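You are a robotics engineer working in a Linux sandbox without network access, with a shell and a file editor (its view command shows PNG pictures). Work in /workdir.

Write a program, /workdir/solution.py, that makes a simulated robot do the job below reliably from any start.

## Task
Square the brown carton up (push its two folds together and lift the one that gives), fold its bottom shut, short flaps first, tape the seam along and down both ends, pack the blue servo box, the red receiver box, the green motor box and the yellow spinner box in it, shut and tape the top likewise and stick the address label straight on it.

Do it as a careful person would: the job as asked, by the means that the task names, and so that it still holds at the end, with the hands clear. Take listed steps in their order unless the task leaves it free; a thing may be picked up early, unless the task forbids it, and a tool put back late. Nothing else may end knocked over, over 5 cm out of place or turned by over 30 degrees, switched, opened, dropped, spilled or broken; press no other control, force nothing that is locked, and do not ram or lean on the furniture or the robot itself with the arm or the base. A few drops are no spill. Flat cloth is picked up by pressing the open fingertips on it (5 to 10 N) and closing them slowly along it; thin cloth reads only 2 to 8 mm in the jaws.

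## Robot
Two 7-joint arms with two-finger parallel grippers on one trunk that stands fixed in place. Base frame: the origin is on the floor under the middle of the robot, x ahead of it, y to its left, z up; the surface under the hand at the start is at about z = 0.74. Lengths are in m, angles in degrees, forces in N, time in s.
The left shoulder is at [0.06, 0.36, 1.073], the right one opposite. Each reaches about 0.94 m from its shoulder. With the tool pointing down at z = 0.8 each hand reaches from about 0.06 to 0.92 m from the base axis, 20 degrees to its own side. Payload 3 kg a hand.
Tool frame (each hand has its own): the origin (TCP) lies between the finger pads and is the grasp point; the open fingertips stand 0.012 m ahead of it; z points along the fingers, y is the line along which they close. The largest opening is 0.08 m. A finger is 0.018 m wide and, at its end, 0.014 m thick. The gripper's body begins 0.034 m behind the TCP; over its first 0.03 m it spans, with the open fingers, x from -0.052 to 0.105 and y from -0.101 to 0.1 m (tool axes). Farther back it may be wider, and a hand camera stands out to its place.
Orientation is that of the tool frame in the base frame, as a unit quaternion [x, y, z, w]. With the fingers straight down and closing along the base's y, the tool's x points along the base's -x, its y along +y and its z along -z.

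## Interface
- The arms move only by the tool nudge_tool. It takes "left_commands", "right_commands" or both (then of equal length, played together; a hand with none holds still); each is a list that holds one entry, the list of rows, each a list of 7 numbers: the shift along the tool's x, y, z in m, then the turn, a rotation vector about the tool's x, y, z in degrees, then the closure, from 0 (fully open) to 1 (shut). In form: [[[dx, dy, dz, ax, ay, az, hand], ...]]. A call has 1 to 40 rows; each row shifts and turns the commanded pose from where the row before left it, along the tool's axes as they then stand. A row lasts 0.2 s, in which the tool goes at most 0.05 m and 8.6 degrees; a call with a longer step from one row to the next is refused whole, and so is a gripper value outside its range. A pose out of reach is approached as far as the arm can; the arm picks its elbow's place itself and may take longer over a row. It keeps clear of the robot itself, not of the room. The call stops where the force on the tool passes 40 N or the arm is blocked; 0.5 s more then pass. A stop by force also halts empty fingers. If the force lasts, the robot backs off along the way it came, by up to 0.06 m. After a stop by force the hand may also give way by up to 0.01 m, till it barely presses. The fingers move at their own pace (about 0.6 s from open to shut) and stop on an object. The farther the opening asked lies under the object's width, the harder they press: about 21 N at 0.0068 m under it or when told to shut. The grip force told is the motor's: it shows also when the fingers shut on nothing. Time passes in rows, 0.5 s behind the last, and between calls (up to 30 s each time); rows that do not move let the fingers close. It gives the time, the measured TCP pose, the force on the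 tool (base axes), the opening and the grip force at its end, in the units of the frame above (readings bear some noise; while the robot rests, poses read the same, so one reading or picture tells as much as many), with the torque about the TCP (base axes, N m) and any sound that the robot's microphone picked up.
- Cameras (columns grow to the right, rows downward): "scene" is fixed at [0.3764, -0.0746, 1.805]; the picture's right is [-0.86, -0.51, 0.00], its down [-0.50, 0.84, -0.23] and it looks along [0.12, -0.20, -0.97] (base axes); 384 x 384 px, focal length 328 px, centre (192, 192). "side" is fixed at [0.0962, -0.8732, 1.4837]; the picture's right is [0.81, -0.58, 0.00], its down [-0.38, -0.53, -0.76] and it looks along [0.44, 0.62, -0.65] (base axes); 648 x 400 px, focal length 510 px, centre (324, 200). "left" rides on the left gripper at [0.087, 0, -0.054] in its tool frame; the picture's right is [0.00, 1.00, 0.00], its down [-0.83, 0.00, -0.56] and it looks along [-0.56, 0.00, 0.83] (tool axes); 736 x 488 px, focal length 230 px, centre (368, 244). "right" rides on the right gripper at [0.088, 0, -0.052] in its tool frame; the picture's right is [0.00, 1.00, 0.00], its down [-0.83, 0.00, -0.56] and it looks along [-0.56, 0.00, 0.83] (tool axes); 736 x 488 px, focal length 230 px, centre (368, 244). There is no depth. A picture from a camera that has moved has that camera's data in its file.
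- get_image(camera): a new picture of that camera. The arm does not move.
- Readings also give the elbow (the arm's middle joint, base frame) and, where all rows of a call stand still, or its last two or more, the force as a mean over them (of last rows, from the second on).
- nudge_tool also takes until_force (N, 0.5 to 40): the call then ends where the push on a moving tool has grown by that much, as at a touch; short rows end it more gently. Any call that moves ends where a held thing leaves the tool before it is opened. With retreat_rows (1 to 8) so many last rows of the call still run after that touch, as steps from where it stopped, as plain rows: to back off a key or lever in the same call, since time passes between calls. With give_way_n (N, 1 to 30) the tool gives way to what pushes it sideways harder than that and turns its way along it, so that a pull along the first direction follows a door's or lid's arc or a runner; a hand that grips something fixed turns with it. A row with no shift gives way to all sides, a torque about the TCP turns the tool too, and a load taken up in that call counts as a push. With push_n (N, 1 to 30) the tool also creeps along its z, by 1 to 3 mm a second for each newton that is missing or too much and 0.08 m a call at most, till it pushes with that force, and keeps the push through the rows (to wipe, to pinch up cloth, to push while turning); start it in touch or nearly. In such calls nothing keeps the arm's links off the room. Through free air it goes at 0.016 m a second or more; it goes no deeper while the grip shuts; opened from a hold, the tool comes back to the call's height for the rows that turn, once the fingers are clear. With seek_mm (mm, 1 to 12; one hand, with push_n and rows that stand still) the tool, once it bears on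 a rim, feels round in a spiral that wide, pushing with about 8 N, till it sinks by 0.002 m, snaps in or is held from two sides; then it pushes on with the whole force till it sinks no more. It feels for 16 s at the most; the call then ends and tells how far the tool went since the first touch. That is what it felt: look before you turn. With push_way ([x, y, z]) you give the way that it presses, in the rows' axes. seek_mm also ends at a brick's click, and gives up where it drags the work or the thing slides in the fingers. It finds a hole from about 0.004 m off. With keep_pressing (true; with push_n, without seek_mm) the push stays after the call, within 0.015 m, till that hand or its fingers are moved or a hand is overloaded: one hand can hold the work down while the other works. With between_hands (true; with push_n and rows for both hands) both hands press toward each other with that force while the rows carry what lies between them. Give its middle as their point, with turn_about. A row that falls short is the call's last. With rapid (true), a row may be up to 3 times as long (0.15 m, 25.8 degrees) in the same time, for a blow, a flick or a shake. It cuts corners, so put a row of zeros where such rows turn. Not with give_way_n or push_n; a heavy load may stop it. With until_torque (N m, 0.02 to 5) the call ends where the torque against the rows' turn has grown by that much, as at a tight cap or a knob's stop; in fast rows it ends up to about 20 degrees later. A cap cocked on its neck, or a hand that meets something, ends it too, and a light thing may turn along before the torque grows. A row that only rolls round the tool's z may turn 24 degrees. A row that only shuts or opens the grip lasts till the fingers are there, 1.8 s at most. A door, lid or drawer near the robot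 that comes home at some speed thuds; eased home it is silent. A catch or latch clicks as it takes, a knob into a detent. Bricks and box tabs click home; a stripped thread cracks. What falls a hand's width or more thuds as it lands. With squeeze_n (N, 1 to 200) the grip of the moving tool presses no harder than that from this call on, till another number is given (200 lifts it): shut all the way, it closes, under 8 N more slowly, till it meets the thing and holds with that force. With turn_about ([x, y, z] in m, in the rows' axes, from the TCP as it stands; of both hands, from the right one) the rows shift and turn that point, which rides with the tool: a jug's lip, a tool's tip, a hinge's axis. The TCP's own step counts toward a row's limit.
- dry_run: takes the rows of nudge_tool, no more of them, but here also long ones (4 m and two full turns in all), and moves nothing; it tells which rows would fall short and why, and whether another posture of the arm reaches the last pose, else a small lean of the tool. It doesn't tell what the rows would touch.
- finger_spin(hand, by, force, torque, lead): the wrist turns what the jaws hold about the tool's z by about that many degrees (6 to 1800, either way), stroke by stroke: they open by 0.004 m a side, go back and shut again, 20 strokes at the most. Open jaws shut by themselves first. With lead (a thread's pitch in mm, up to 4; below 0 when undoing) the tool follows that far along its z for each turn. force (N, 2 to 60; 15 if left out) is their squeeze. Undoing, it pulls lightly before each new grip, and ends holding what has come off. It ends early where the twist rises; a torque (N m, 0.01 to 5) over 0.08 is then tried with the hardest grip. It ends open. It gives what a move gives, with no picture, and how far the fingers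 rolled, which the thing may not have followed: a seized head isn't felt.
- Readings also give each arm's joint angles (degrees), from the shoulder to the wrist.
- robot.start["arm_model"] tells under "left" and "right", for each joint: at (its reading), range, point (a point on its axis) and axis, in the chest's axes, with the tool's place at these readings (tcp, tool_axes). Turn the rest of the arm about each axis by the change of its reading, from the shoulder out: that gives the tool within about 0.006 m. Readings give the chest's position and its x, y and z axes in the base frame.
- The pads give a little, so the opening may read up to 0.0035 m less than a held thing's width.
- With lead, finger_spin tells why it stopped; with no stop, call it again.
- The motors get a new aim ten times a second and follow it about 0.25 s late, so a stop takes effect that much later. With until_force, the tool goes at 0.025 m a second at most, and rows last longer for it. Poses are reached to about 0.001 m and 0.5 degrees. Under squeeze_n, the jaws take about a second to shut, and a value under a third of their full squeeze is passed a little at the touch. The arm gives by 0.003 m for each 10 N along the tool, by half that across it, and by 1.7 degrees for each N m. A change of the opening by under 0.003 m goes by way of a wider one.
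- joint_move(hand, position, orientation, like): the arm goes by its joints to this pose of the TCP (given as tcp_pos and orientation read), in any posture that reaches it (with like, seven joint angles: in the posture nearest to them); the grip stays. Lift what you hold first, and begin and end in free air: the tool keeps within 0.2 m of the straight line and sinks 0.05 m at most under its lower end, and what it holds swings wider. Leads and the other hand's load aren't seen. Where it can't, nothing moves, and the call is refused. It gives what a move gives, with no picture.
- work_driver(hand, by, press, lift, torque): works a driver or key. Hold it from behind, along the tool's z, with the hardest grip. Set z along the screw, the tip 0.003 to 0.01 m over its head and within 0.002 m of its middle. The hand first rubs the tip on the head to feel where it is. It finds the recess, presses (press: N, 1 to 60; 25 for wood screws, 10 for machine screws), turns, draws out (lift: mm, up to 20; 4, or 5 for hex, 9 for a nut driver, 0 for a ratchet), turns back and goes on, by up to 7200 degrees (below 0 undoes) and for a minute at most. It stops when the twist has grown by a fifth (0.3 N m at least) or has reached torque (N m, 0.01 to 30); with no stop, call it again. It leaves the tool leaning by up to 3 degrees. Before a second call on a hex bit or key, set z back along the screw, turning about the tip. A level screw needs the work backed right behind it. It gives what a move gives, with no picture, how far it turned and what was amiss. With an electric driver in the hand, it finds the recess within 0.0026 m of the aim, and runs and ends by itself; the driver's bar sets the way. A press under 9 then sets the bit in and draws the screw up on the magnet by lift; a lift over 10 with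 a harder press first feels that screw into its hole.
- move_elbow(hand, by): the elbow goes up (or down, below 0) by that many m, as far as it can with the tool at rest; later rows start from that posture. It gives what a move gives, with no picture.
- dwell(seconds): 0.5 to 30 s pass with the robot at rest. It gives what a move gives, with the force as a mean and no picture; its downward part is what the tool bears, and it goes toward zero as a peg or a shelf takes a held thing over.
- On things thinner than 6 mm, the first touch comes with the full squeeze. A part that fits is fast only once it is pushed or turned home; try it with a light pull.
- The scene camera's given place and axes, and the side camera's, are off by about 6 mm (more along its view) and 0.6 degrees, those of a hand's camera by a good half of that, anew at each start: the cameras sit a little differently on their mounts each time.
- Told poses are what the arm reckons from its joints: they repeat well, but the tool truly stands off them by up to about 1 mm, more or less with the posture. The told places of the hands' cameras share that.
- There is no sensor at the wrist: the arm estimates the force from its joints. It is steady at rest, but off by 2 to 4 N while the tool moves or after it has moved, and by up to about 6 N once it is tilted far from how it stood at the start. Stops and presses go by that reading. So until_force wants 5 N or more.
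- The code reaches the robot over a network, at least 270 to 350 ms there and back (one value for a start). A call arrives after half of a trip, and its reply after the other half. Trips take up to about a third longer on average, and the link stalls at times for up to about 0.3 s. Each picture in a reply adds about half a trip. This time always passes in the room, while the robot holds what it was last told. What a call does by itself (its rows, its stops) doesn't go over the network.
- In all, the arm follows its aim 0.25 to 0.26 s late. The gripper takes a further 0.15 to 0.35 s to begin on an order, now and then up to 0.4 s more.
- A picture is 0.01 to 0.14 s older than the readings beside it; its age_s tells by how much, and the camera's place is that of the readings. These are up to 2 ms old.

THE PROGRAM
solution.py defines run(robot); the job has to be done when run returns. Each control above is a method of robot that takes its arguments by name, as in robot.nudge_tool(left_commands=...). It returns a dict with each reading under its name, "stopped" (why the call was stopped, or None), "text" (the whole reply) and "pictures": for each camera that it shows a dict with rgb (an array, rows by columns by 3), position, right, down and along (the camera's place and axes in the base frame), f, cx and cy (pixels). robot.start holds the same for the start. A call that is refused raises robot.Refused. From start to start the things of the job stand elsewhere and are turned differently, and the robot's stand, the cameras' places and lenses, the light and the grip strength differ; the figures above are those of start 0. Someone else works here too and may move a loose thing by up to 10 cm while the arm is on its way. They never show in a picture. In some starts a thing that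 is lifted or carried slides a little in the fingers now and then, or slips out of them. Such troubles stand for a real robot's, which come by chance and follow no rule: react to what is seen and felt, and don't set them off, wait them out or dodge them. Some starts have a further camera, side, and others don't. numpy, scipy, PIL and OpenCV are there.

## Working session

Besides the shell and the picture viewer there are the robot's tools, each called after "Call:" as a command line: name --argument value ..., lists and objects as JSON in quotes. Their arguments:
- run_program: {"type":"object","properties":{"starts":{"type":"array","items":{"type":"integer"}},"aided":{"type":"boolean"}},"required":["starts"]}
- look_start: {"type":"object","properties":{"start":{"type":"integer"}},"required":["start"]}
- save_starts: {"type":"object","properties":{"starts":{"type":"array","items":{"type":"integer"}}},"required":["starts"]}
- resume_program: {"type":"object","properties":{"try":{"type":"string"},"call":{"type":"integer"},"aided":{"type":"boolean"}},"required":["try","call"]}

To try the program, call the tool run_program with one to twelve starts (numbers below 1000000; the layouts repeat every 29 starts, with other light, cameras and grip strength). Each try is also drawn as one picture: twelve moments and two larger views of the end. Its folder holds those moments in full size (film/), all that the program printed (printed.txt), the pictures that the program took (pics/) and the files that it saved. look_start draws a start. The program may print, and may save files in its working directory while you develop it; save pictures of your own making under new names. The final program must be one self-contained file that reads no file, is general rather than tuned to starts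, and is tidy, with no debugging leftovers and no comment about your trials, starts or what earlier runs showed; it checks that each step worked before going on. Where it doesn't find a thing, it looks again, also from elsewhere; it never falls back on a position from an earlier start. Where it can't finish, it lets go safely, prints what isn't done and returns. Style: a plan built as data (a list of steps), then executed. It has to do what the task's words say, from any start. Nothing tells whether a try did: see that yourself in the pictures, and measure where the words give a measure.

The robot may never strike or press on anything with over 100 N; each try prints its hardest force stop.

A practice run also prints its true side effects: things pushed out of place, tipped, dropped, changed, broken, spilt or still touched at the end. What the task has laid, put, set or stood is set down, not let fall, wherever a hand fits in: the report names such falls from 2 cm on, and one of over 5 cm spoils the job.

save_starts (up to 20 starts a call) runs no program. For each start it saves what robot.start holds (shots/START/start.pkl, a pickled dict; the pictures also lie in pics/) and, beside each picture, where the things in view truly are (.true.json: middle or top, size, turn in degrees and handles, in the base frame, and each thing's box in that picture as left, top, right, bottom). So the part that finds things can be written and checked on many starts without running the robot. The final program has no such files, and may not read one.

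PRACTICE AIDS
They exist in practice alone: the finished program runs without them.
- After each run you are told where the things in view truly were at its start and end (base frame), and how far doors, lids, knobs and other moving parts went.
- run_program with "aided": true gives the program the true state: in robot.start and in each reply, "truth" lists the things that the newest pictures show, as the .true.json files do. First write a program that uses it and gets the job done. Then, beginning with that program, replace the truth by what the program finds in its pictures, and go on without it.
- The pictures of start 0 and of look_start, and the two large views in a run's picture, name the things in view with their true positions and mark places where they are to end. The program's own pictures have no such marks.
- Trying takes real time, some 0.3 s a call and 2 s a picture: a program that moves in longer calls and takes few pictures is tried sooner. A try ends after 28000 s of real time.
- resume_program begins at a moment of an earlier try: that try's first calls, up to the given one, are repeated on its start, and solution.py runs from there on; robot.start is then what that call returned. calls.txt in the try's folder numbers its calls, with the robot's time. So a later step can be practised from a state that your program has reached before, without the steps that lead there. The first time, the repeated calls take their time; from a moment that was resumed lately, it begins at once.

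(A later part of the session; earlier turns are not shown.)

```bash
cd /workdir; wc -l src/*.py dev/*; cat src/p1*.py
```

```text
   332 src/p1_base.py
   330 src/p2_vision.py
   145 src/p3_poses.py
   272 src/p4_bench.py
   119 src/p5_eyes.py
   612 src/p6_job.py
    30 src/p7_run.py
    11 dev/build.py
    17 dev/e1.py
    34 dev/e10.py
    20 dev/e11.py
    23 dev/e12.py
    38 dev/e13.py
    40 dev/e14.py
    12 dev/e15.py
    38 dev/e16.py
    51 dev/e17.py
    32 dev/e18.py
    37 dev/e19.py
    26 dev/e2.py
    49 dev/e20.py
    34 dev/e21.py
     4 dev/e22.py
    17 dev/e23.py
    20 dev/e24.py
    24 dev/e25.py
     9 dev/e3.py
    18 dev/e4.py
    12 dev/e5.py
    24 dev/e6.py
    19 dev/e7.py
    27 dev/e8.py
    25 dev/e8b.py
    42 dev/e9.py
     7 dev/exp.py
    10 dev/lay.py
     3 dev/lg
   339 dev/lib.py
    32 dev/map.py
     2 dev/mk.sh
    30 dev/mock.py
    18 dev/mont.py
    24 dev/pic.py
   152 dev/wrap.py
  3160 total
"""Square a flat carton up, tape its bottom, pack it, tape its top and label it.

The hands' cameras find each thing by fitting its outline. Every motion is laid out in the
frame of the thing that it works on; the places of work are chosen for reach and clearance.
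PLAN, at the end, lists the steps. Each step looks, acts and checks, and is tried again if
its check fails.
"""
import itertools
import math
from collections import namedtuple

import cv2
import numpy as np
from scipy.optimize import least_squares
from scipy.spatial import cKDTree
from scipy.spatial.transform import Rotation

X, Y, Z = np.eye(3)
HANDS = ("left", "right")
SHOULDER = {"left": np.array([0.06, 0.36, 1.073]), "right": np.array([0.06, -0.36, 1.073])}
TABLE = 0.74

# The carton: half length and width to the walls' middles, and heights over its middle.
LENGTH, WIDTH, HEIGHT, CARD, FLAP = 0.1067, 0.0767, 0.0505, 0.002, 0.075
SHORT_HINGE = 0.047
ON_FLAPS, ON_BOTTOM = TABLE + HEIGHT + FLAP + 0.0005, TABLE + HEIGHT + 0.0015
FLOOR = TABLE + 0.007
TUBE = HEIGHT + FLAP

BOXES = {
    "blue": (0.045, 0.060, 0.028),
    "red": (0.042, 0.065, 0.024),
    "green": (0.048, 0.055, 0.040),
    "yellow": (0.040, 0.055, 0.036),
}

# The label and its feeder, about the label's middle, x pointing into the feeder.
LABEL, LABEL_Z = (0.114, 0.076), TABLE + 0.075
FEEDER = ((-0.026, -0.059, TABLE), (0.082, 0.059, TABLE + 0.072))

# The tape gun as it lies on its side, about its roller, x pointing away from the handle.
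GUN_Z, ROLLER = TABLE + 0.029, 0.012
GUN_GRASP = np.array([-0.187, 0.033, 0.008])
GUN_ROLL, ROLL = np.array([-0.105, 0.06]), 0.0535
GUN_HANDLE = ((-0.2935, 0.0233, GUN_Z - 0.016), (-0.1655, 0.0432, GUN_Z + 0.015))


class Trouble(Exception):
    """A motion or a check failed."""


class OutOfReach(Trouble):
    """An arm fell short of a pose."""


def require(condition, complaint):
    if not condition:
        raise Trouble(complaint)


# ---------------------------------------------------------------- geometry
# A pose is (position, rotation matrix). A site is (x, y, yaw in degrees) on the table.

def vec(*values):
    return np.array(values, float)


def unit(v):
    return np.asarray(v, float) / np.linalg.norm(v)


def sin(degrees):
    return math.sin(math.radians(degrees))


def cos(degrees):
    return math.cos(math.radians(degrees))


def wrap(degrees, period=360):
    return (degrees + period / 2) % period - period / 2


def spin(rotation_vector):
    return cv2.Rodrigues(np.array(rotation_vector, float))[0]


def turn(axis, degrees):
    return spin(unit(axis) * math.radians(degrees))


def between(first, second):
    """The rotation vector from one orientation to another, in the first one's axes."""
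    return Rotation.from_matrix(first.T @ second).as_rotvec()


def frame(z, x):
    z = unit(z)
    x = unit(x - z * np.dot(x, z))
    return np.column_stack([x, np.cross(z, x), z])


DOWN = frame(-Z, -X)


def lean(toward, degrees, camera_side):
    """Fingers down, but pointing so many degrees toward a level direction."""
    return turn(np.cross(toward, Z), degrees) @ frame(-Z, camera_side)


def at(site, points):
    """Points of a site's frame in the base frame."""
    return np.asarray(points) @ turn(Z, site[2]).T + vec(site[0], site[1], 0)


def placed(site, poses):
    return [(at(site, p), turn(Z, site[2]) @ R) for p, R in poses]


def beside(site, x, y, yaw=0.0):
    return vec(*at(site, (x, y, 0))[:2], site[2] + yaw)


def gap(site, other):
    return np.linalg.norm(np.subtract(site, other) * (1, 1, 0.002))


def moved(pose, shift):
    return pose[0] + shift, pose[1]


def backed(pose, distance):
    return moved(pose, -distance * pose[1][:, 2])


def allow_for(slide, pose):
    """The pose that brings a held thing to the same place after it has slid in the fingers."""
    R = pose[1] @ slide[1].T
    return pose[0] - R @ slide[0], R


def ramp(start, end, pace):
    """Even steps from start to end, both included."""
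    return np.linspace(start, end, max(1, math.ceil(abs(end - start) / pace)) + 1)


def swing_twist(hand, pose):
    """An orientation as a tilt and a turn about the vertical, on the side that the wrist can take."""
    p, R = pose
    axis = np.cross(-Z, R[:, 2])
    swing = axis * math.atan2(np.linalg.norm(axis), -R[2, 2]) / max(np.linalg.norm(axis), 1e-9)
    level = spin(-swing) @ R @ DOWN.T
    middle = wrist_middle(hand, pose)
    return swing, middle + wrap(math.degrees(math.atan2(level[1, 0], level[0, 0])) - middle)


def wrist_turn(hand, pose):
    return abs(swing_twist(hand, pose)[1] - wrist_middle(hand, pose))


def wrist_middle(hand, pose):
    x, y, _ = pose[0] - 0.21 * pose[1][:, 2] - SHOULDER[hand]
    return math.degrees(math.atan2(y, x)) + 45


def blend(hand, first, last, count=10):
    (swing0, twist0), (swing1, twist1) = swing_twist(hand, first), swing_twist(hand, last)
    return [(first[0] + (last[0] - first[0]) * k,
             spin(swing0 + (swing1 - swing0) * k) @ turn(Z, twist0 + (twist1 - twist0) * k) @ DOWN)
            for k in np.linspace(0, 1, count + 1)]


def strain(hand, p, R):
    """By how much poses lie beyond the arm's easy reach, or too near its shoulder."""
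    along = R[..., 2]
    wrist = p - 0.2104 * along - SHOULDER[hand]
    distance = np.linalg.norm(wrist, axis=-1)
    ahead = np.sum(wrist * along, axis=-1)
    stretch = np.hypot(ahead, np.sqrt(np.maximum(distance ** 2 - ahead ** 2, 0)) - 0.088)
    return np.maximum(stretch - 0.69, 0.28 - distance)


def within_reach(hand, pose, slack=0.0):
    """The pose, drawn toward the shoulder as far as the arm needs."""
    back = unit((SHOULDER[hand] - pose[0] + 0.21 * pose[1][:, 2]) * (1, 1, 0))
    while slack < strain(hand, *pose) > strain(hand, *moved(pose, back * 0.005)):
        pose = moved(pose, back * 0.005)
    return pose


# ---------------------------------------------------------------- clearance

def block(low, high):
    return np.array(list(itertools.product(*zip(low, high))), float)


def lattice(low, high, pitch=0.022):
    return np.array(list(itertools.product(*(ramp(a, b, pitch) for a, b in zip(low, high)))))


def ring(radius, z, count=12):
    return np.array([(radius * cos(a), radius * sin(a), z) for a in np.arange(count) * 360 / count])


HAND_BODY = np.vstack([
    lattice((-0.017, -0.104, -0.1), (0.017, 0.104, -0.035), 0.035),
    lattice((-0.032, -0.06, -0.1), (0.032, 0.06, -0.035), 0.04),
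    lattice((-0.055, -0.016, -0.083), (-0.032, 0.016, -0.047), 0.04),
    [(x, y, z) for x, z in ((0.098, -0.048), (0.113, -0.071), (0.09, -0.086), (0.07, -0.06)) for y in (-0.014, 0.014)],
    ring(0.045, -0.11), ring(0.07, -0.15), ring(0.055, -0.2), ring(0.055, -0.26),
])


def hand_points(pose, opening=0.0):
    fingers = [(x, side * (opening / 2 + out), z) for x in (-0.009, 0.009) for side in (-1, 1)
               for out, z in ((0, 0.012), (0.015, 0.012), (0.02, -0.012), (0.026, -0.034))]
    return np.vstack([HAND_BODY, fingers]) @ pose[1].T + pose[0]


class Solid:
    """A block that things keep clear of."""

    def __init__(self, corners):
        edges = corners[[4, 2, 1]] - corners[0]
        self.middle, self.half = corners.mean(axis=0), np.linalg.norm(edges, axis=1) / 2
        self.axes = edges.T / (2 * self.half)

    def distance(self, points):
        over = np.abs((points - self.middle) @ self.axes) - self.half
        return np.linalg.norm(np.maximum(over, 0), axis=-1) + np.minimum(over.max(axis=-1), 0)


def clearance(points, solids):
    """The least distance of a cloud of points, or of each in a stack of clouds, from the solids."""
    return np.min([solid.distance(points).min(axis=-1) for solid in solids], axis=0)


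# ---------------------------------------------------------------- the arms

class Arms:
    """Moves the hands through poses given in the base frame."""

    def __init__(self, robot):
        self.robot, self.reading = robot, robot.start
        self.opening = {hand: robot.start[hand + "_width"] for hand in HANDS}
        self.aim = {hand: self.pose(hand) for hand in HANDS}

    def pose(self, hand):
        return vec(*self.reading[hand + "_tcp_pos"]), Rotation.from_quat(self.reading[hand + "_orientation"]).as_matrix()

    def force(self, hand):
        return vec(*self.reading[hand + "_contact_force"])

    def width(self, hand):
        return self.reading[hand + "_width"]

    def wait(self, seconds):
        self.reading = self.robot.dwell(seconds=seconds)

    def move(self, left=None, right=None, pace=0.04, degrees=8.0, **options):
        """Go through the poses, both hands in step. Tells whether a touch ended the move."""
        ways = {hand: [self.aim[hand], *way] for hand, way in zip(HANDS, (left, right)) if way}
        rows = {hand: [] for hand in ways}
        for legs in zip(*(zip(way, way[1:]) for way in ways.values())):
            turns = [between(a[1], b[1]) for a, b in legs]
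            count = math.ceil(max(1, *(np.linalg.norm(b[0] - a[0]) / pace - 1e-6 for a, b in legs),
                                  *(math.degrees(np.linalg.norm(t)) / degrees - 1e-6 for t in turns)))
            for hand, (a, b), t in zip(ways, legs, turns):
                rows[hand] += [(a[0] + (b[0] - a[0]) * k, a[1] @ spin(t * k)) for k in np.arange(1, count + 1) / count]
        total = len(next(iter(rows.values())))
        size = math.ceil(total / math.ceil(total / 40))
        return any(self.play({hand: rows[hand][i:i + size] for hand in rows}, options) for i in range(0, total, size))

    def play(self, rows, options):
        commands = {}
        for hand, poses in rows.items():
            closure = float(np.clip(1 - self.opening[hand] / 0.08, 0, 1))
            commands[hand + "_commands"] = [[
                [*map(float, a[1].T @ (b[0] - a[0])), *map(float, np.degrees(between(a[1], b[1]))), closure]
                for a, b in zip([self.aim[hand], *poses], poses)]]
        self.reading = self.robot.nudge_tool(**commands, **options)
        stop = self.reading["stopped"] or next((s for s in self.reading["text"].split("\n") if "out of reach" in s), None)
        if stop is None:
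            self.aim.update({hand: poses[-1] for hand, poses in rows.items()})
            return False
        self.aim.update({hand: self.pose(hand) for hand in (HANDS if self.reading["stopped"] else rows)})
        if not self.reading["stopped"]:
            raise OutOfReach(stop)
        require("until_force" in options, stop)
        return True

    def pair(self, site, pairs, **options):
        """Move both hands through (left, right) poses of a site's frame."""
        return self.move(*(placed(site, way) for way in zip(*pairs)), **options)

    def go(self, hand, *poses, **options):
        return self.move(**{hand: poses}, **options)

    def shift(self, hand, *shifts, **options):
        return self.go(hand, *(moved(self.aim[hand], s) for s in shifts), **options)

    def grip(self, hand, opening):
        self.opening[hand] = opening
        self.go(hand, self.aim[hand])
        return self.width(hand)

    def travel(self, ceiling, left=None, right=None, tries=3, **options):
        """Rise till the whole hand is over the ceiling, cross over, and sink to the pose."""
        ways = {}
        for hand, goal in zip(HANDS, (left, right)):
            if goal is not None:
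                way = [moved(pose, Z * max(0.0, ceiling - hand_points(pose)[:, 2].min())) for pose in blend(hand, self.aim[hand], goal)]
                slacks = [0.012] + [0.0] * (len(way) - 2) + [0.012]
                ways[hand] = [within_reach(hand, pose, slack) for pose, slack in zip(way, slacks)] + [goal]
        try:
            self.move(**ways, **{"pace": 0.048, "degrees": 8.4, **options})
        except OutOfReach:
            if tries == 1:
                raise
            self.travel(ceiling, left, right, tries - 1, **options)

    def sweep(self, hand, goal, **options):
        """Go straight to the pose, but for a bow where the arm is too short."""
        (p, R), shares = self.aim[hand], np.arange(1, 10) / 10
        way = [within_reach(hand, (p + (goal[0] - p) * k, R @ spin(between(R, goal[1]) * k))) for k in shares]
        self.go(hand, *way, goal, **options)

    def settle(self):
        """With empty hands at rest: draw the sum of all the rows toward the measured poses."""
        for hand in HANDS:
            (p, R), (measured, axes) = self.aim[hand], self.pose(hand)
            self.aim[hand] = (p + measured) / 2, R @ spin(between(R, axes) / 2)
```

```bash
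cd /workdir; cat src/p2*.py src/p3*.py
```

```text
# ---------------------------------------------------------------- seeing

CAMERA_AT, CAMERA_AXES = vec(0.087, 0, -0.053), frame(vec(-0.561, 0, 0.828), Y)


def view(eye, target, azimuth):
    """The hand's pose that aims its camera at the target, the picture's right along the azimuth."""
    R = frame(vec(*target) - eye, vec(cos(azimuth), sin(azimuth), 0)) @ CAMERA_AXES.T
    return vec(*eye) - R @ CAMERA_AT, R


def facing(x, y, z, target_z):
    """The view from (x, y, z) onto the vertical through the origin, the camera on the hand's far side from it."""
    return view((x, y, z), (0, 0, target_z), math.degrees(math.atan2(-y, -x)) + 90)


def rise(values, low, high):
    return np.clip((values - low) / (high - low), 0, 1)


def log_colours(rgb):
    red, green, blue = np.moveaxis(np.log(rgb + 4), -1, 0)
    return np.stack([red - green, green - blue, (red + green + blue) / 3], -1)


def brown(a, b):
    return (0.53 * a + 0.85 * b) * rise(np.abs(0.85 * a - 0.53 * b), 0.3, 0.15)


def unprinted(image):
    return cv2.morphologyEx(np.ascontiguousarray(image), cv2.MORPH_CLOSE, np.ones((7, 7)))


# How much a colour (red-green, green-blue, light; relative to the table) looks like each thing.
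TONES = {
    "card": lambda a, b, light: rise(brown(a, b), 0.07, 0.35) * rise(brown(a, b), 0.8, 0.6),
    "brown": lambda a, b, light: 0.53 * a + 0.85 * b,
    "table": lambda a, b, light: rise(np.abs(brown(a, b) - 0.15), 0.07, 0.13) * rise(light, -0.8, -0.45),
    "blue": lambda a, b, light: rise(np.minimum(-b, 0.1 - a), 0.05, 0.35),
    "red": lambda a, b, light: rise(a - np.abs(b - 0.12), 0.1, 0.6),
    "green": lambda a, b, light: rise(np.minimum(-a, b + 0.1), 0.05, 0.32),
    "yellow": lambda a, b, light: rise(np.minimum(b - 1.4 * a, b + 2 * a - 0.3), 0.08, 0.4),
    "gun": lambda a, b, light: rise(a + 0.2 * b, 0.27, 0.5),
    "dark": lambda a, b, light: rise(light, -0.25, -0.8) * rise(np.hypot(a, b), 0.3, 0.18),
    "paper": lambda a, b, light: unprinted(rise(light, -0.6, 0.3) * rise(np.hypot(a, b), 0.32, 0.1)),
    "light": lambda a, b, light: light,
    "mat": lambda a, b, light: -a,
}


class Picture:
    """What a hand's camera saw, and from where."""

    def __init__(self, hand, shot, opening, mount):
        self.hand, self.rgb = hand, np.asarray(shot["rgb"], np.float32)
        self.told = vec(*shot["position"]), np.column_stack([shot["right"], shot["down"], shot["along"]])
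        self.focal, self.centre = shot["f"], vec(shot["cx"], shot["cy"]) - 0.5
        self.colour, self.tones = None, {}
        self.correct(mount)
        self.free = np.ones(self.rgb.shape[:2], np.uint8)
        fingers = [[(x, side * (opening / 2 + out), z) for x, outs, z in ((0.011, (-0.003, 0.02), 0.015), (0.015, (0, 0.032), -0.034))
                    for out in outs] + [(-0.011, side * (opening / 2 - 0.003), 0.015)] for side in (-1, 1)]
        for part in fingers + [block((-0.05, -0.12, -0.06), (0.034, 0.12, -0.034))]:
            corners = self.told[0] + (np.array(part) - CAMERA_AT) @ CAMERA_AXES @ self.told[1].T
            cv2.fillConvexPoly(self.free, cv2.convexHull(self.project(corners).astype(np.int32)), 0)

    def correct(self, mount):
        """Apply the camera's offset and turn on its mount, both in its own axes."""
        self.eye, self.axes = self.told[0] + self.told[1] @ mount[:3], self.told[1] @ spin(mount[3:])

    def hide(self, pieces):
        """Leave out what these pieces cover."""
        self.free &= 1 - cv2.dilate(silhouette(self, pieces), np.ones((7, 7)))

    def project(self, points):
        local = (points - self.eye) @ self.axes
        return np.clip(self.centre + self.focal * local[..., :2] / np.maximum(local[..., 2:], 0.005), -5000, 5000)

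    def rays(self, pixels):
        rays = np.concatenate([(pixels - self.centre) / self.focal, np.ones(pixels.shape[:-1] + (1,))], -1) @ self.axes.T
        return rays / np.linalg.norm(rays, axis=-1, keepdims=True)

    def table_colours(self):
        """Log colours of the pixels that look at the middle of the table, as (red-green, green-blue, light)."""
        pixels = self.project(plane(np.arange(0.45, 0.8, 0.006), np.arange(-0.8, 0.0, 0.006), TABLE))
        return log_colours(self.read(self.rgb, pixels)[self.read(self.free, pixels) > 0])

    def balance(self, cast):
        """Take all colours relative to the table's."""
        seen = self.table_colours()
        grey = seen[np.abs(seen[:, :2] - cast).max(axis=1) < 0.05, 2]
        light = np.percentile(grey, 65) if len(grey) > 30 else math.log(180)
        self.colour = log_colours(cv2.GaussianBlur(self.rgb, (0, 0), 0.6)) - np.float32([*cast, light])

    def tone(self, kind):
        if kind not in self.tones:
            self.tones[kind] = np.ascontiguousarray(TONES[kind](*np.moveaxis(self.colour, -1, 0)), np.float32)
        return self.tones[kind]

    @staticmethod
    def read(image, pixels):
        flat = pixels.reshape(-1, 2).astype(np.float32)
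        padded = np.pad(flat, ((0, -len(flat) % 1024), (0, 0))).reshape(-1, 1024, 2)
        values = cv2.remap(image, padded, None, cv2.INTER_LINEAR, borderValue=0).reshape(-1, *image.shape[2:])
        return values[:len(flat)].reshape(pixels.shape[:-1] + image.shape[2:])


def plane(xs, ys, z):
    return np.stack(np.broadcast_arrays(xs[:, None], ys[None, :], z), -1)


def match_features(pictures):
    """Pixels that show the same spot in two pictures: (first, second, its pixels, the other's)."""
    pitch, low, sift = 0.001, vec(0.25, -1.0), cv2.SIFT_create(2500, contrastThreshold=0.02)
    grid, features = plane(np.arange(low[0], 1.1, pitch), np.arange(low[1], 0.45, pitch), TABLE + 0.03), []
    for picture in pictures:
        pixels = picture.project(grid)
        grey = picture.read(picture.rgb.mean(axis=2), pixels).astype(np.uint8)
        usable = (picture.read(picture.free, pixels) > 0) & (np.linalg.norm(grid - picture.eye, axis=-1) < 0.6)
        keys, codes = sift.detectAndCompute(grey, cv2.erode(usable.astype(np.uint8), np.ones((13, 13))))
        spots = np.array([(low[0] + key.pt[1] * pitch, low[1] + key.pt[0] * pitch, TABLE + 0.03) for key in keys])
        features.append((picture.project(spots), codes) if len(keys) > 1 else None)
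    matches = []
    for i, j in itertools.combinations(range(len(pictures)), 2):
        if features[i] and features[j]:
            good = [(a.queryIdx, a.trainIdx) for a, b in cv2.BFMatcher().knnMatch(features[i][1], features[j][1], k=2)
                    if a.distance < 0.75 * b.distance]
            if good:
                first, second = np.array(good).T
                matches.append((pictures[i], pictures[j], features[i][0][first], features[j][0][second]))
    return matches


def calibrate(pictures):
    """How each camera sits on its mount: so that the rays to the same spots meet."""
    matches = match_features(pictures)
    spread = np.tile(vec(0.003, 0.003, 0.003, 0.006, 0.006, 0.006), 2)

    def misses(mounts):
        for picture in pictures:
            picture.correct(mounts.reshape(2, 6)[HANDS.index(picture.hand)])
        gaps = [np.zeros(0)]
        for first, second, here, there in matches:
            across = np.cross(first.rays(here), second.rays(there))
            gaps.append(across @ (second.eye - first.eye) / np.linalg.norm(across, axis=1))
        return np.concatenate(gaps)

    mounts = np.zeros(12)
    for tolerance in (0.005, 0.002, 0.001, 0.0006):
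        near = np.abs(misses(mounts)) < 3 * tolerance
        mounts = least_squares(lambda m: np.concatenate([misses(m)[near] / tolerance, m / spread]),
                               mounts, x_scale=spread, loss="soft_l1").x
    return dict(zip(HANDS, mounts.reshape(2, 6)))


def table_cast(pictures):
    """The grey table's colour in these pictures of one camera."""
    seen = np.vstack([picture.table_colours() for picture in pictures])
    seen = seen[(np.abs(seen[:, :2]).max(axis=1) < 0.25) & (seen[:, 2] > np.percentile(seen[:, 2], 40)), :2]
    cast = np.median(seen, axis=0)
    return np.median(seen[np.abs(seen - cast).max(axis=1) < 0.06], axis=0)


def sample(pictures, kind, points, doubt=0.0):
    """The mean tone that the pictures show at the points."""
    total, count = 0.25 * doubt, doubt + 1e-6
    for picture in pictures:
        pixels = picture.project(points)
        seen = picture.read(picture.free, pixels)
        total, count = total + seen * picture.read(picture.tone(kind), pixels), count + seen
    return total / count


def table_edges(pictures):
    """The x of the table's front edge and the y where the green mat with the cloths begins."""
    xs, ys = np.arange(0.2, 0.6, 0.002), np.arange(-0.2, 0.3, 0.002)
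    table = sample(pictures, "table", plane(xs, np.arange(-0.7, -0.1, 0.01), TABLE))
    front = xs[4 + np.argmax(np.median(table[8:] - table[:-8], axis=1))]
    green = sample(pictures, "mat", plane(np.arange(front + 0.03, front + 0.4, 0.01), ys, TABLE))
    return front, ys[4 + np.argmax(np.median(green[:, 8:] - green[:, :-8], axis=0))]


def leaflet_foot(pictures):
    """The x at which the leaning leaflet stands: there the pictures agree on its drawings."""
    sheet = plane(np.arange(0.01, 0.13, 0.003), np.arange(-0.7, -0.25, 0.003), 0.0) @ turn(Y, -60).T + Z * TABLE

    def agreement(x):
        total, own = 0, 0
        for picture in pictures:
            pixels = picture.project(sheet + X * x)
            light = picture.read(picture.tone("light"), pixels)
            detail = np.clip(light - cv2.blur(light, (7, 7)), -0.2, 0.2)
            detail *= cv2.erode(picture.read(picture.free, pixels), np.ones((7, 7)))
            total, own = total + detail, own + detail ** 2
        return np.mean(total ** 2 - own)

    return max(np.arange(0.7, 1.05, 0.004), key=agreement)


# Shapes: each is a list of convex pieces, given by their corners in the frame of the thing's site.

def box_shape(size, base):
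    return [block((-size[0] / 2, -size[1] / 2, base), (size[0] / 2, size[1] / 2, base + size[2]))]


def tube_shape(angle):
    """The carton lying on a long wall, about that wall's middle, its short walls raised to the angle."""
    top = (0.15 * sin(angle) + 0.005) * Z - 0.15 * cos(angle) * Y
    bases = [block((-x, -y, TABLE), (x, y, TABLE))[::2]
             for x, y in ((HEIGHT, 0.105 + 0.0035 * sin(angle)), (TUBE, 0.102 + 0.0055 * sin(angle)))]
    return [np.vstack([base, base + top]) for base in bases]


def upright_shape(middle, near, far, right, left, skew=0.0):
    """The standing carton with its four upper flaps at these angles, and its short walls askew."""
    shear = np.array([X, turn(Z, skew) @ Y, Z])
    pieces = [block((-LENGTH - CARD, -WIDTH - CARD, TABLE), (LENGTH + CARD, WIDTH + CARD, middle + HEIGHT)) @ shear]
    for inward, angle in ((X, near), (-X, far), (Y, right), (-Y, left)):
        half, rise_by, span, yaw = (LENGTH, SHORT_HINGE, WIDTH, skew) if inward[0] else (WIDTH, HEIGHT, LENGTH, 0)
        axes = np.array([Z * cos(angle) + inward * sin(angle), np.cross(Z, inward), Z * sin(angle) - inward * cos(angle)])
        flap = block((0, 0.003 - span, -0.0015), (FLAP, span - 0.003, 0.0015))
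        pieces.append(flap @ axes @ turn(Z, -yaw) + Z * (middle + rise_by) - inward * half @ shear)
    return pieces


def gun_shape(side=1):
    roll = np.vstack([ring(ROLL, GUN_Z + z, 20) for z in (-0.023, 0.023)]) + vec(*GUN_ROLL, 0)
    return [piece * (1, side, 1) for piece in (roll, block(*GUN_HANDLE))]


def feeder_shape():
    return [block(*FEEDER)]


def label_shape(z=LABEL_Z - 0.001):
    x, y = LABEL[0] / 2 + 0.0007, LABEL[1] / 2 + 0.0007
    return [block((-x, -y, z), (x, y, z))[::2]]


def standing(shape):
    """A model that takes a site, followed by the shape's own parameters."""
    return lambda values: [at(values[:3], piece) for piece in shape(*values[3:])]


def silhouette(picture, pieces):
    mask = np.zeros(picture.free.shape, np.uint8)
    for piece in pieces:
        cv2.fillConvexPoly(mask, cv2.convexHull(np.round(picture.project(piece) * 16).astype(np.int32)), 1, shift=4)
    return mask


def overlap(pictures, kind, pieces):
    """Grows with each pixel of the right tone that the pieces cover, and falls with each other one."""
    masks = [silhouette(picture, pieces) & picture.free for picture in pictures]
    return sum((cv2.mean(picture.tone(kind), mask)[0] - 0.5) * cv2.countNonZero(mask) for picture, mask in zip(pictures, masks))


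def outline(picture, pieces, reach):
    """Points of the pieces' outline: their weights over the corners, their normals, and how far out the tone ends."""
    corners, spots, first = picture.project(np.vstack(pieces)), [], 0
    for piece in pieces:
        hull = first + cv2.convexHull(corners[first:first + len(piece)].astype(np.float32), returnPoints=False)[:, 0]
        for a, b in zip(hull, np.roll(hull, -1)):
            count = min(int(np.linalg.norm(corners[b] - corners[a]) / 4 + 0.3), 60)
            spots += [(a, b, (k + 0.5) / count) for k in range(count)]
        first += len(piece)
    a, b, share = np.array(spots or [(0, 1, 0.5)]).T
    weights = np.eye(len(corners))[a.astype(int)] * (1 - share[:, None]) + np.eye(len(corners))[b.astype(int)] * share[:, None]
    points, along = weights @ corners, corners[b.astype(int)] - corners[a.astype(int)]
    normals = along[:, ::-1] * (1, -1) / (np.linalg.norm(along, axis=1, keepdims=True) + 1e-9)
    keep = picture.read(silhouette(picture, pieces), points + 3 * normals) == 0
    for offset in (-reach - 2, reach + 2):
        keep &= picture.read(picture.free, points + offset * normals) > 0
    return weights[keep], normals[keep], points[keep]


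def tone_edges(picture, kind, points, normals, reach):
    """How far along each normal the tone falls off, and whether it does so clearly."""
    offsets = np.arange(-reach - 1.5, reach + 1.6, 0.5)
    tone = picture.read(picture.tone(kind), points[:, None] + offsets[:, None] * normals[:, None])
    fall, offsets = tone[:, :-6] - tone[:, 6:], offsets[3:-3]
    peak = np.argmax(fall * (1 - 0.4 * np.abs(offsets) / reach), axis=1)
    near = np.maximum(fall, 0) ** 2 * (np.abs(offsets - offsets[peak, None]) <= 2)
    return near @ offsets / (near.sum(axis=1) + 1e-9), fall[np.arange(len(fall)), peak] > 0.22


def fit(pictures, kind, model, guess, spread, reaches=(12, 8, 5, 4, 3, 3)):
    """Move a model till its outline lies on the tone's edges. Gives its parameters and the share that agrees."""
    values, spread, support = vec(*guess), vec(*spread), 0.0
    for reach in reaches:
        pieces = model(values)
        shapes = np.array([np.vstack(pieces)] + [np.vstack(model(values + 0.01 * step)) for step in np.diag(spread)])
        slopes, gaps, clear = [np.zeros((0, len(values)))], [np.zeros(0)], [np.zeros(0, bool)]
        for picture in pictures:
            weights, normals, points = outline(picture, pieces, reach)
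            if len(points):
                outward = np.sum(weights @ picture.project(shapes) * normals, axis=-1)
                slopes.append((outward[1:] - outward[0]).T / 0.01)
                for found, more in zip((gaps, clear), tone_edges(picture, kind, points, normals, reach)):
                    found.append(more)
        slopes, gaps, clear = np.vstack(slopes), np.concatenate(gaps), np.concatenate(clear)
        step = np.zeros(len(values))
        for _ in range(6):
            trust = slopes.T * clear / (1 + ((gaps - slopes @ step) / (0.3 * reach)) ** 2) ** 2
            step = np.linalg.solve(trust @ slopes + 9 * np.eye(len(values)), trust @ gaps - 9 * (values - guess) / spread)
        values = values + step * spread
        support = np.sum(clear & (np.abs(gaps - slopes @ step) < 1.6)) / max(len(gaps), 20)
    return values, support


def search(pictures, kind, pieces, yaws, region, count=1):
    """The likeliest sites of a shape within a region (x from, x to, y from, y to)."""
    pitch, border = 0.005, 66
    xs, ys = (np.arange(low - border * pitch, high + border * pitch, pitch) for low, high in (region[:2], region[2:]))
    points = np.vstack([piece.mean(axis=0) + k * (piece - piece.mean(axis=0)) for piece in pieces for k in (0.92, 0.6)]
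                       + [piece.mean(axis=0) + 0.92 * ((a + b) / 2 - piece.mean(axis=0))
                          for piece in pieces if len(piece) <= 8 for a, b in itertools.combinations(piece, 2)])
    levels = np.round(points[:, 2], 2)
    maps = {z: sample(pictures, kind, plane(xs, ys, z), doubt=0.5) for z in set(levels)}
    scores = np.zeros((len(yaws), len(xs) - 2 * border, len(ys) - 2 * border))
    for score, yaw in zip(scores, yaws):
        for (i, j), z in zip(np.round((points @ turn(Z, yaw).T)[:, :2] / pitch).astype(int) + border, levels):
            score += maps[z][i:i + score.shape[0], j:j + score.shape[1]]
    sites = []
    for _ in range(count):
        k, i, j = np.unravel_index(np.argmax(scores), scores.shape)
        sites.append(vec(xs[i + border], ys[j + border], yaws[k]))
        scores[:, max(i - 8, 0):i + 9, max(j - 8, 0):j + 9] = 0
    return sites

# ---------------------------------------------------------------- the hands' poses at their work

def fingertip(point, push, R):
    """The pose at which the shut fingertips just touch, at the point, a face that they push."""
    across = np.abs(R.T @ push)
    return point - 0.012 * R[:, 2] - push * (0.008 * across[0] + 0.014 * across[1]), R


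def on_flat(up):
    """Flat carton: the open right fingertips on its middle."""
    return vec(0, -0.075, TABLE + 0.02 + up), DOWN


def backstop(inward, tilt, up=0.0):
    """Lying carton: the left fingertips on the table, against the left fold."""
    R = lean(-Y, tilt, Y)
    return vec(0, 0.105 - inward, TABLE + 0.001 + 0.016 * sin(tilt) + up) + R @ vec(0.008, 0, -0.012), R


def lifter(angle, inward, up=0.0):
    """Lying carton: the right fingertips against the right fold, which rises about its wall's hinge."""
    R = lean(-Y, 12, -Y)
    fold = vec(0, -0.107 + inward - 0.15 * cos(angle), TABLE + 0.001 + 0.15 * sin(angle) + up)
    return fold + R @ vec(0.008, 0, -0.012), R


def bender(angle, out, tilt=30, over=0.008):
    """Lying carton: the right fingers lying on its upper right corner."""
    R = lean(-Y, tilt, -Y)
    corner = vec(0, -0.107, TABLE + 0.008) + (0.15 + out) * vec(0, -cos(angle), sin(angle))
    return corner + R @ vec(0.008, 0, over - 0.012), R


def clamp(z, half, dip, roll, x=0.0):
    """Both hands' fingertips toward each other along y. Roll 0: the cameras toward the robot; 90: up."""
    return [fingertip(vec(x, 0, z) - push * half, push, turn(np.cross(Z, push), dip) @ frame(push, turn(Y, roll) @ -X))
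            for push in (-Y, Y)]


def on_flap(middle, inward, angle, radius, R, folding=True, gap=0.0):
    """Upright carton: shut fingers against an upper flap, which stands at 0 and is shut at 90 degrees."""
    half, rise = (LENGTH, SHORT_HINGE) if inward[0] else (WIDTH, HEIGHT)
    along = Z * cos(angle) + inward * sin(angle)
    face = (Z * sin(angle) - inward * cos(angle)) * (1 if folding else -1)
    hinge = Z * (middle + rise) - inward * half + face * (CARD + gap)
    p, _ = fingertip(hinge + along * radius, -face, R)
    edge = R.T @ (hinge + along * FLAP - p)
    if edge[2] < 0.012:
        flank = unit(R.T @ -face * (1, 1, 0) + 1e-9)
        p = p - R @ flank * max(0.0, 0.008 * abs(flank[0]) + 0.014 * abs(flank[1]) - edge @ flank)
    return p, R


def on_short_flaps(angle, up=0.0):
    """Bottom up, the length across the robot: one finger of each open hand on a short flap."""
    poses = []
    for inward in (-X, X):
        R = lean(inward, 18, Y)
        along, face = Z * cos(angle) + inward * sin(angle), Z * sin(angle) - inward * cos(angle)
        point = Z * (ON_FLAPS + SHORT_HINGE + up) - inward * LENGTH + along * np.interp(angle, (0, 90), (0.06, 0.04))
        sideways = R[:, 1] * np.sign(R[:, 1] @ inward)
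        poses.append((point + face * (CARD + 0.007 * abs(sideways @ face)) - 0.012 * R[:, 2] - 0.047 * sideways, R))
    return poses


def pinching(up):
    """Bottom up, the length across the robot: the right fingers astride the near long flap."""
    return vec(0, WIDTH, ON_FLAPS + TUBE - 0.0175 + up), DOWN


def on_long_flaps(middle, angle, gap=0.0):
    radius, tilt = np.interp(angle, (0, 60), (0.06, 0.045)), np.interp(angle, (-60, -40), (50, 30))
    return [on_flap(middle, inward, angle, radius, lean(inward, tilt, -inward), gap=gap) for inward in (-Y, Y)]


def in_long_flaps(angle, gap=0.0):
    radius, tilt = np.interp(angle, (-125, -60), (0.045, 0.06)), np.interp(angle, (-125, -60), (10, 25))
    return [on_flap(ON_BOTTOM, inward, angle, radius, lean(inward, tilt, -inward), False, gap) for inward in (-Y, Y)]


def on_short_flap(inward, angle, folding=True, gap=0.0):
    """Top up: the right fingers against one short flap."""
    radius = np.interp(angle, (0, 90), (0.058, 0.04))
    return on_flap(ON_BOTTOM, inward, angle, radius, lean(Y, 8, -Y), folding, gap)


def on_rim(up):
    """Top up: the left fingers on the left wall, holding the carton down."""
    return fingertip(vec(0, WIDTH, ON_BOTTOM + HEIGHT + CARD + up), -Z, lean(-Y, 35, Y))


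def over_seam(top, up):
    """The open left fingers, one on each long flap, near the robot's end."""
    return fingertip(vec(-0.058, 0, top + up), -Z, turn(Z, -40) @ turn(Y, -30) @ DOWN)


def beside_seam(top, up, out=0.0):
    return fingertip(vec(0, 0.058 + out, top + up), -Z, lean(-Y, 50, Y))


def with_gun(roller, axes):
    return roller + axes @ GUN_GRASP, axes @ DOWN


def by_gun_end(side, angle, up=0.0):
    """The right hand on the end of the gun's handle, which has risen by the angle about the gun's nose."""
    end = turn(Y, angle) @ vec(-0.285, side * GUN_GRASP[1], 0.033)
    return end + vec(ROLLER, 0, TABLE + up), turn(Z, 90 + 90 * side) @ DOWN


def taping(x, z, pitch):
    """The right hand with the gun's roller at (x, z) over the seam; the handle rises at the pitch."""
    forward, upward = vec(cos(pitch), 0, -sin(pitch)), vec(sin(pitch), 0, cos(pitch))
    return with_gun(vec(x, 0, z), np.column_stack([forward, upward, -Y]))


def at_ends(top):
    """The left camera on the carton's near end, the right one on its far end."""
    return [facing(x, y, top + 0.11, top - 0.04) for x, y in ((-0.22, 0.03), (0.22, -0.03))]


def standing_on(corners, R, box):
    """The hand's pose at which a held box, with these corners in the tool's frame, stands at a box's place."""
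    turned = corners @ R.T
    return vec(*box.site[:2] - turned[:, :2].mean(axis=0), box.base - turned[:, 2].min()), R


def at_label(ahead=0.0, up=0.0):
    """The right hand with the label's free end between its fingers, one over and one under it."""
    R = frame(X - Z, -Y)
    return vec(0.014 - LABEL[0] / 2 + ahead, 0, LABEL_Z + up) - 0.012 * R[:, 2], R


LABEL_END = vec(0.056, 0.035, ON_BOTTOM + HEIGHT + CARD)


def laying(angle, pitch=40):
    """The right hand with the label's far end on the carton, the label rising at the angle."""
    return LABEL_END + 0.1136 * vec(-cos(angle), 0, sin(angle)), frame(vec(cos(pitch), 0, -sin(pitch)), -Y)


def on_label(along, up):
    return fingertip(LABEL_END + vec(-along, 0.015, up), -Z, turn(Z, -100) @ turn(Y, -45) @ DOWN)
```

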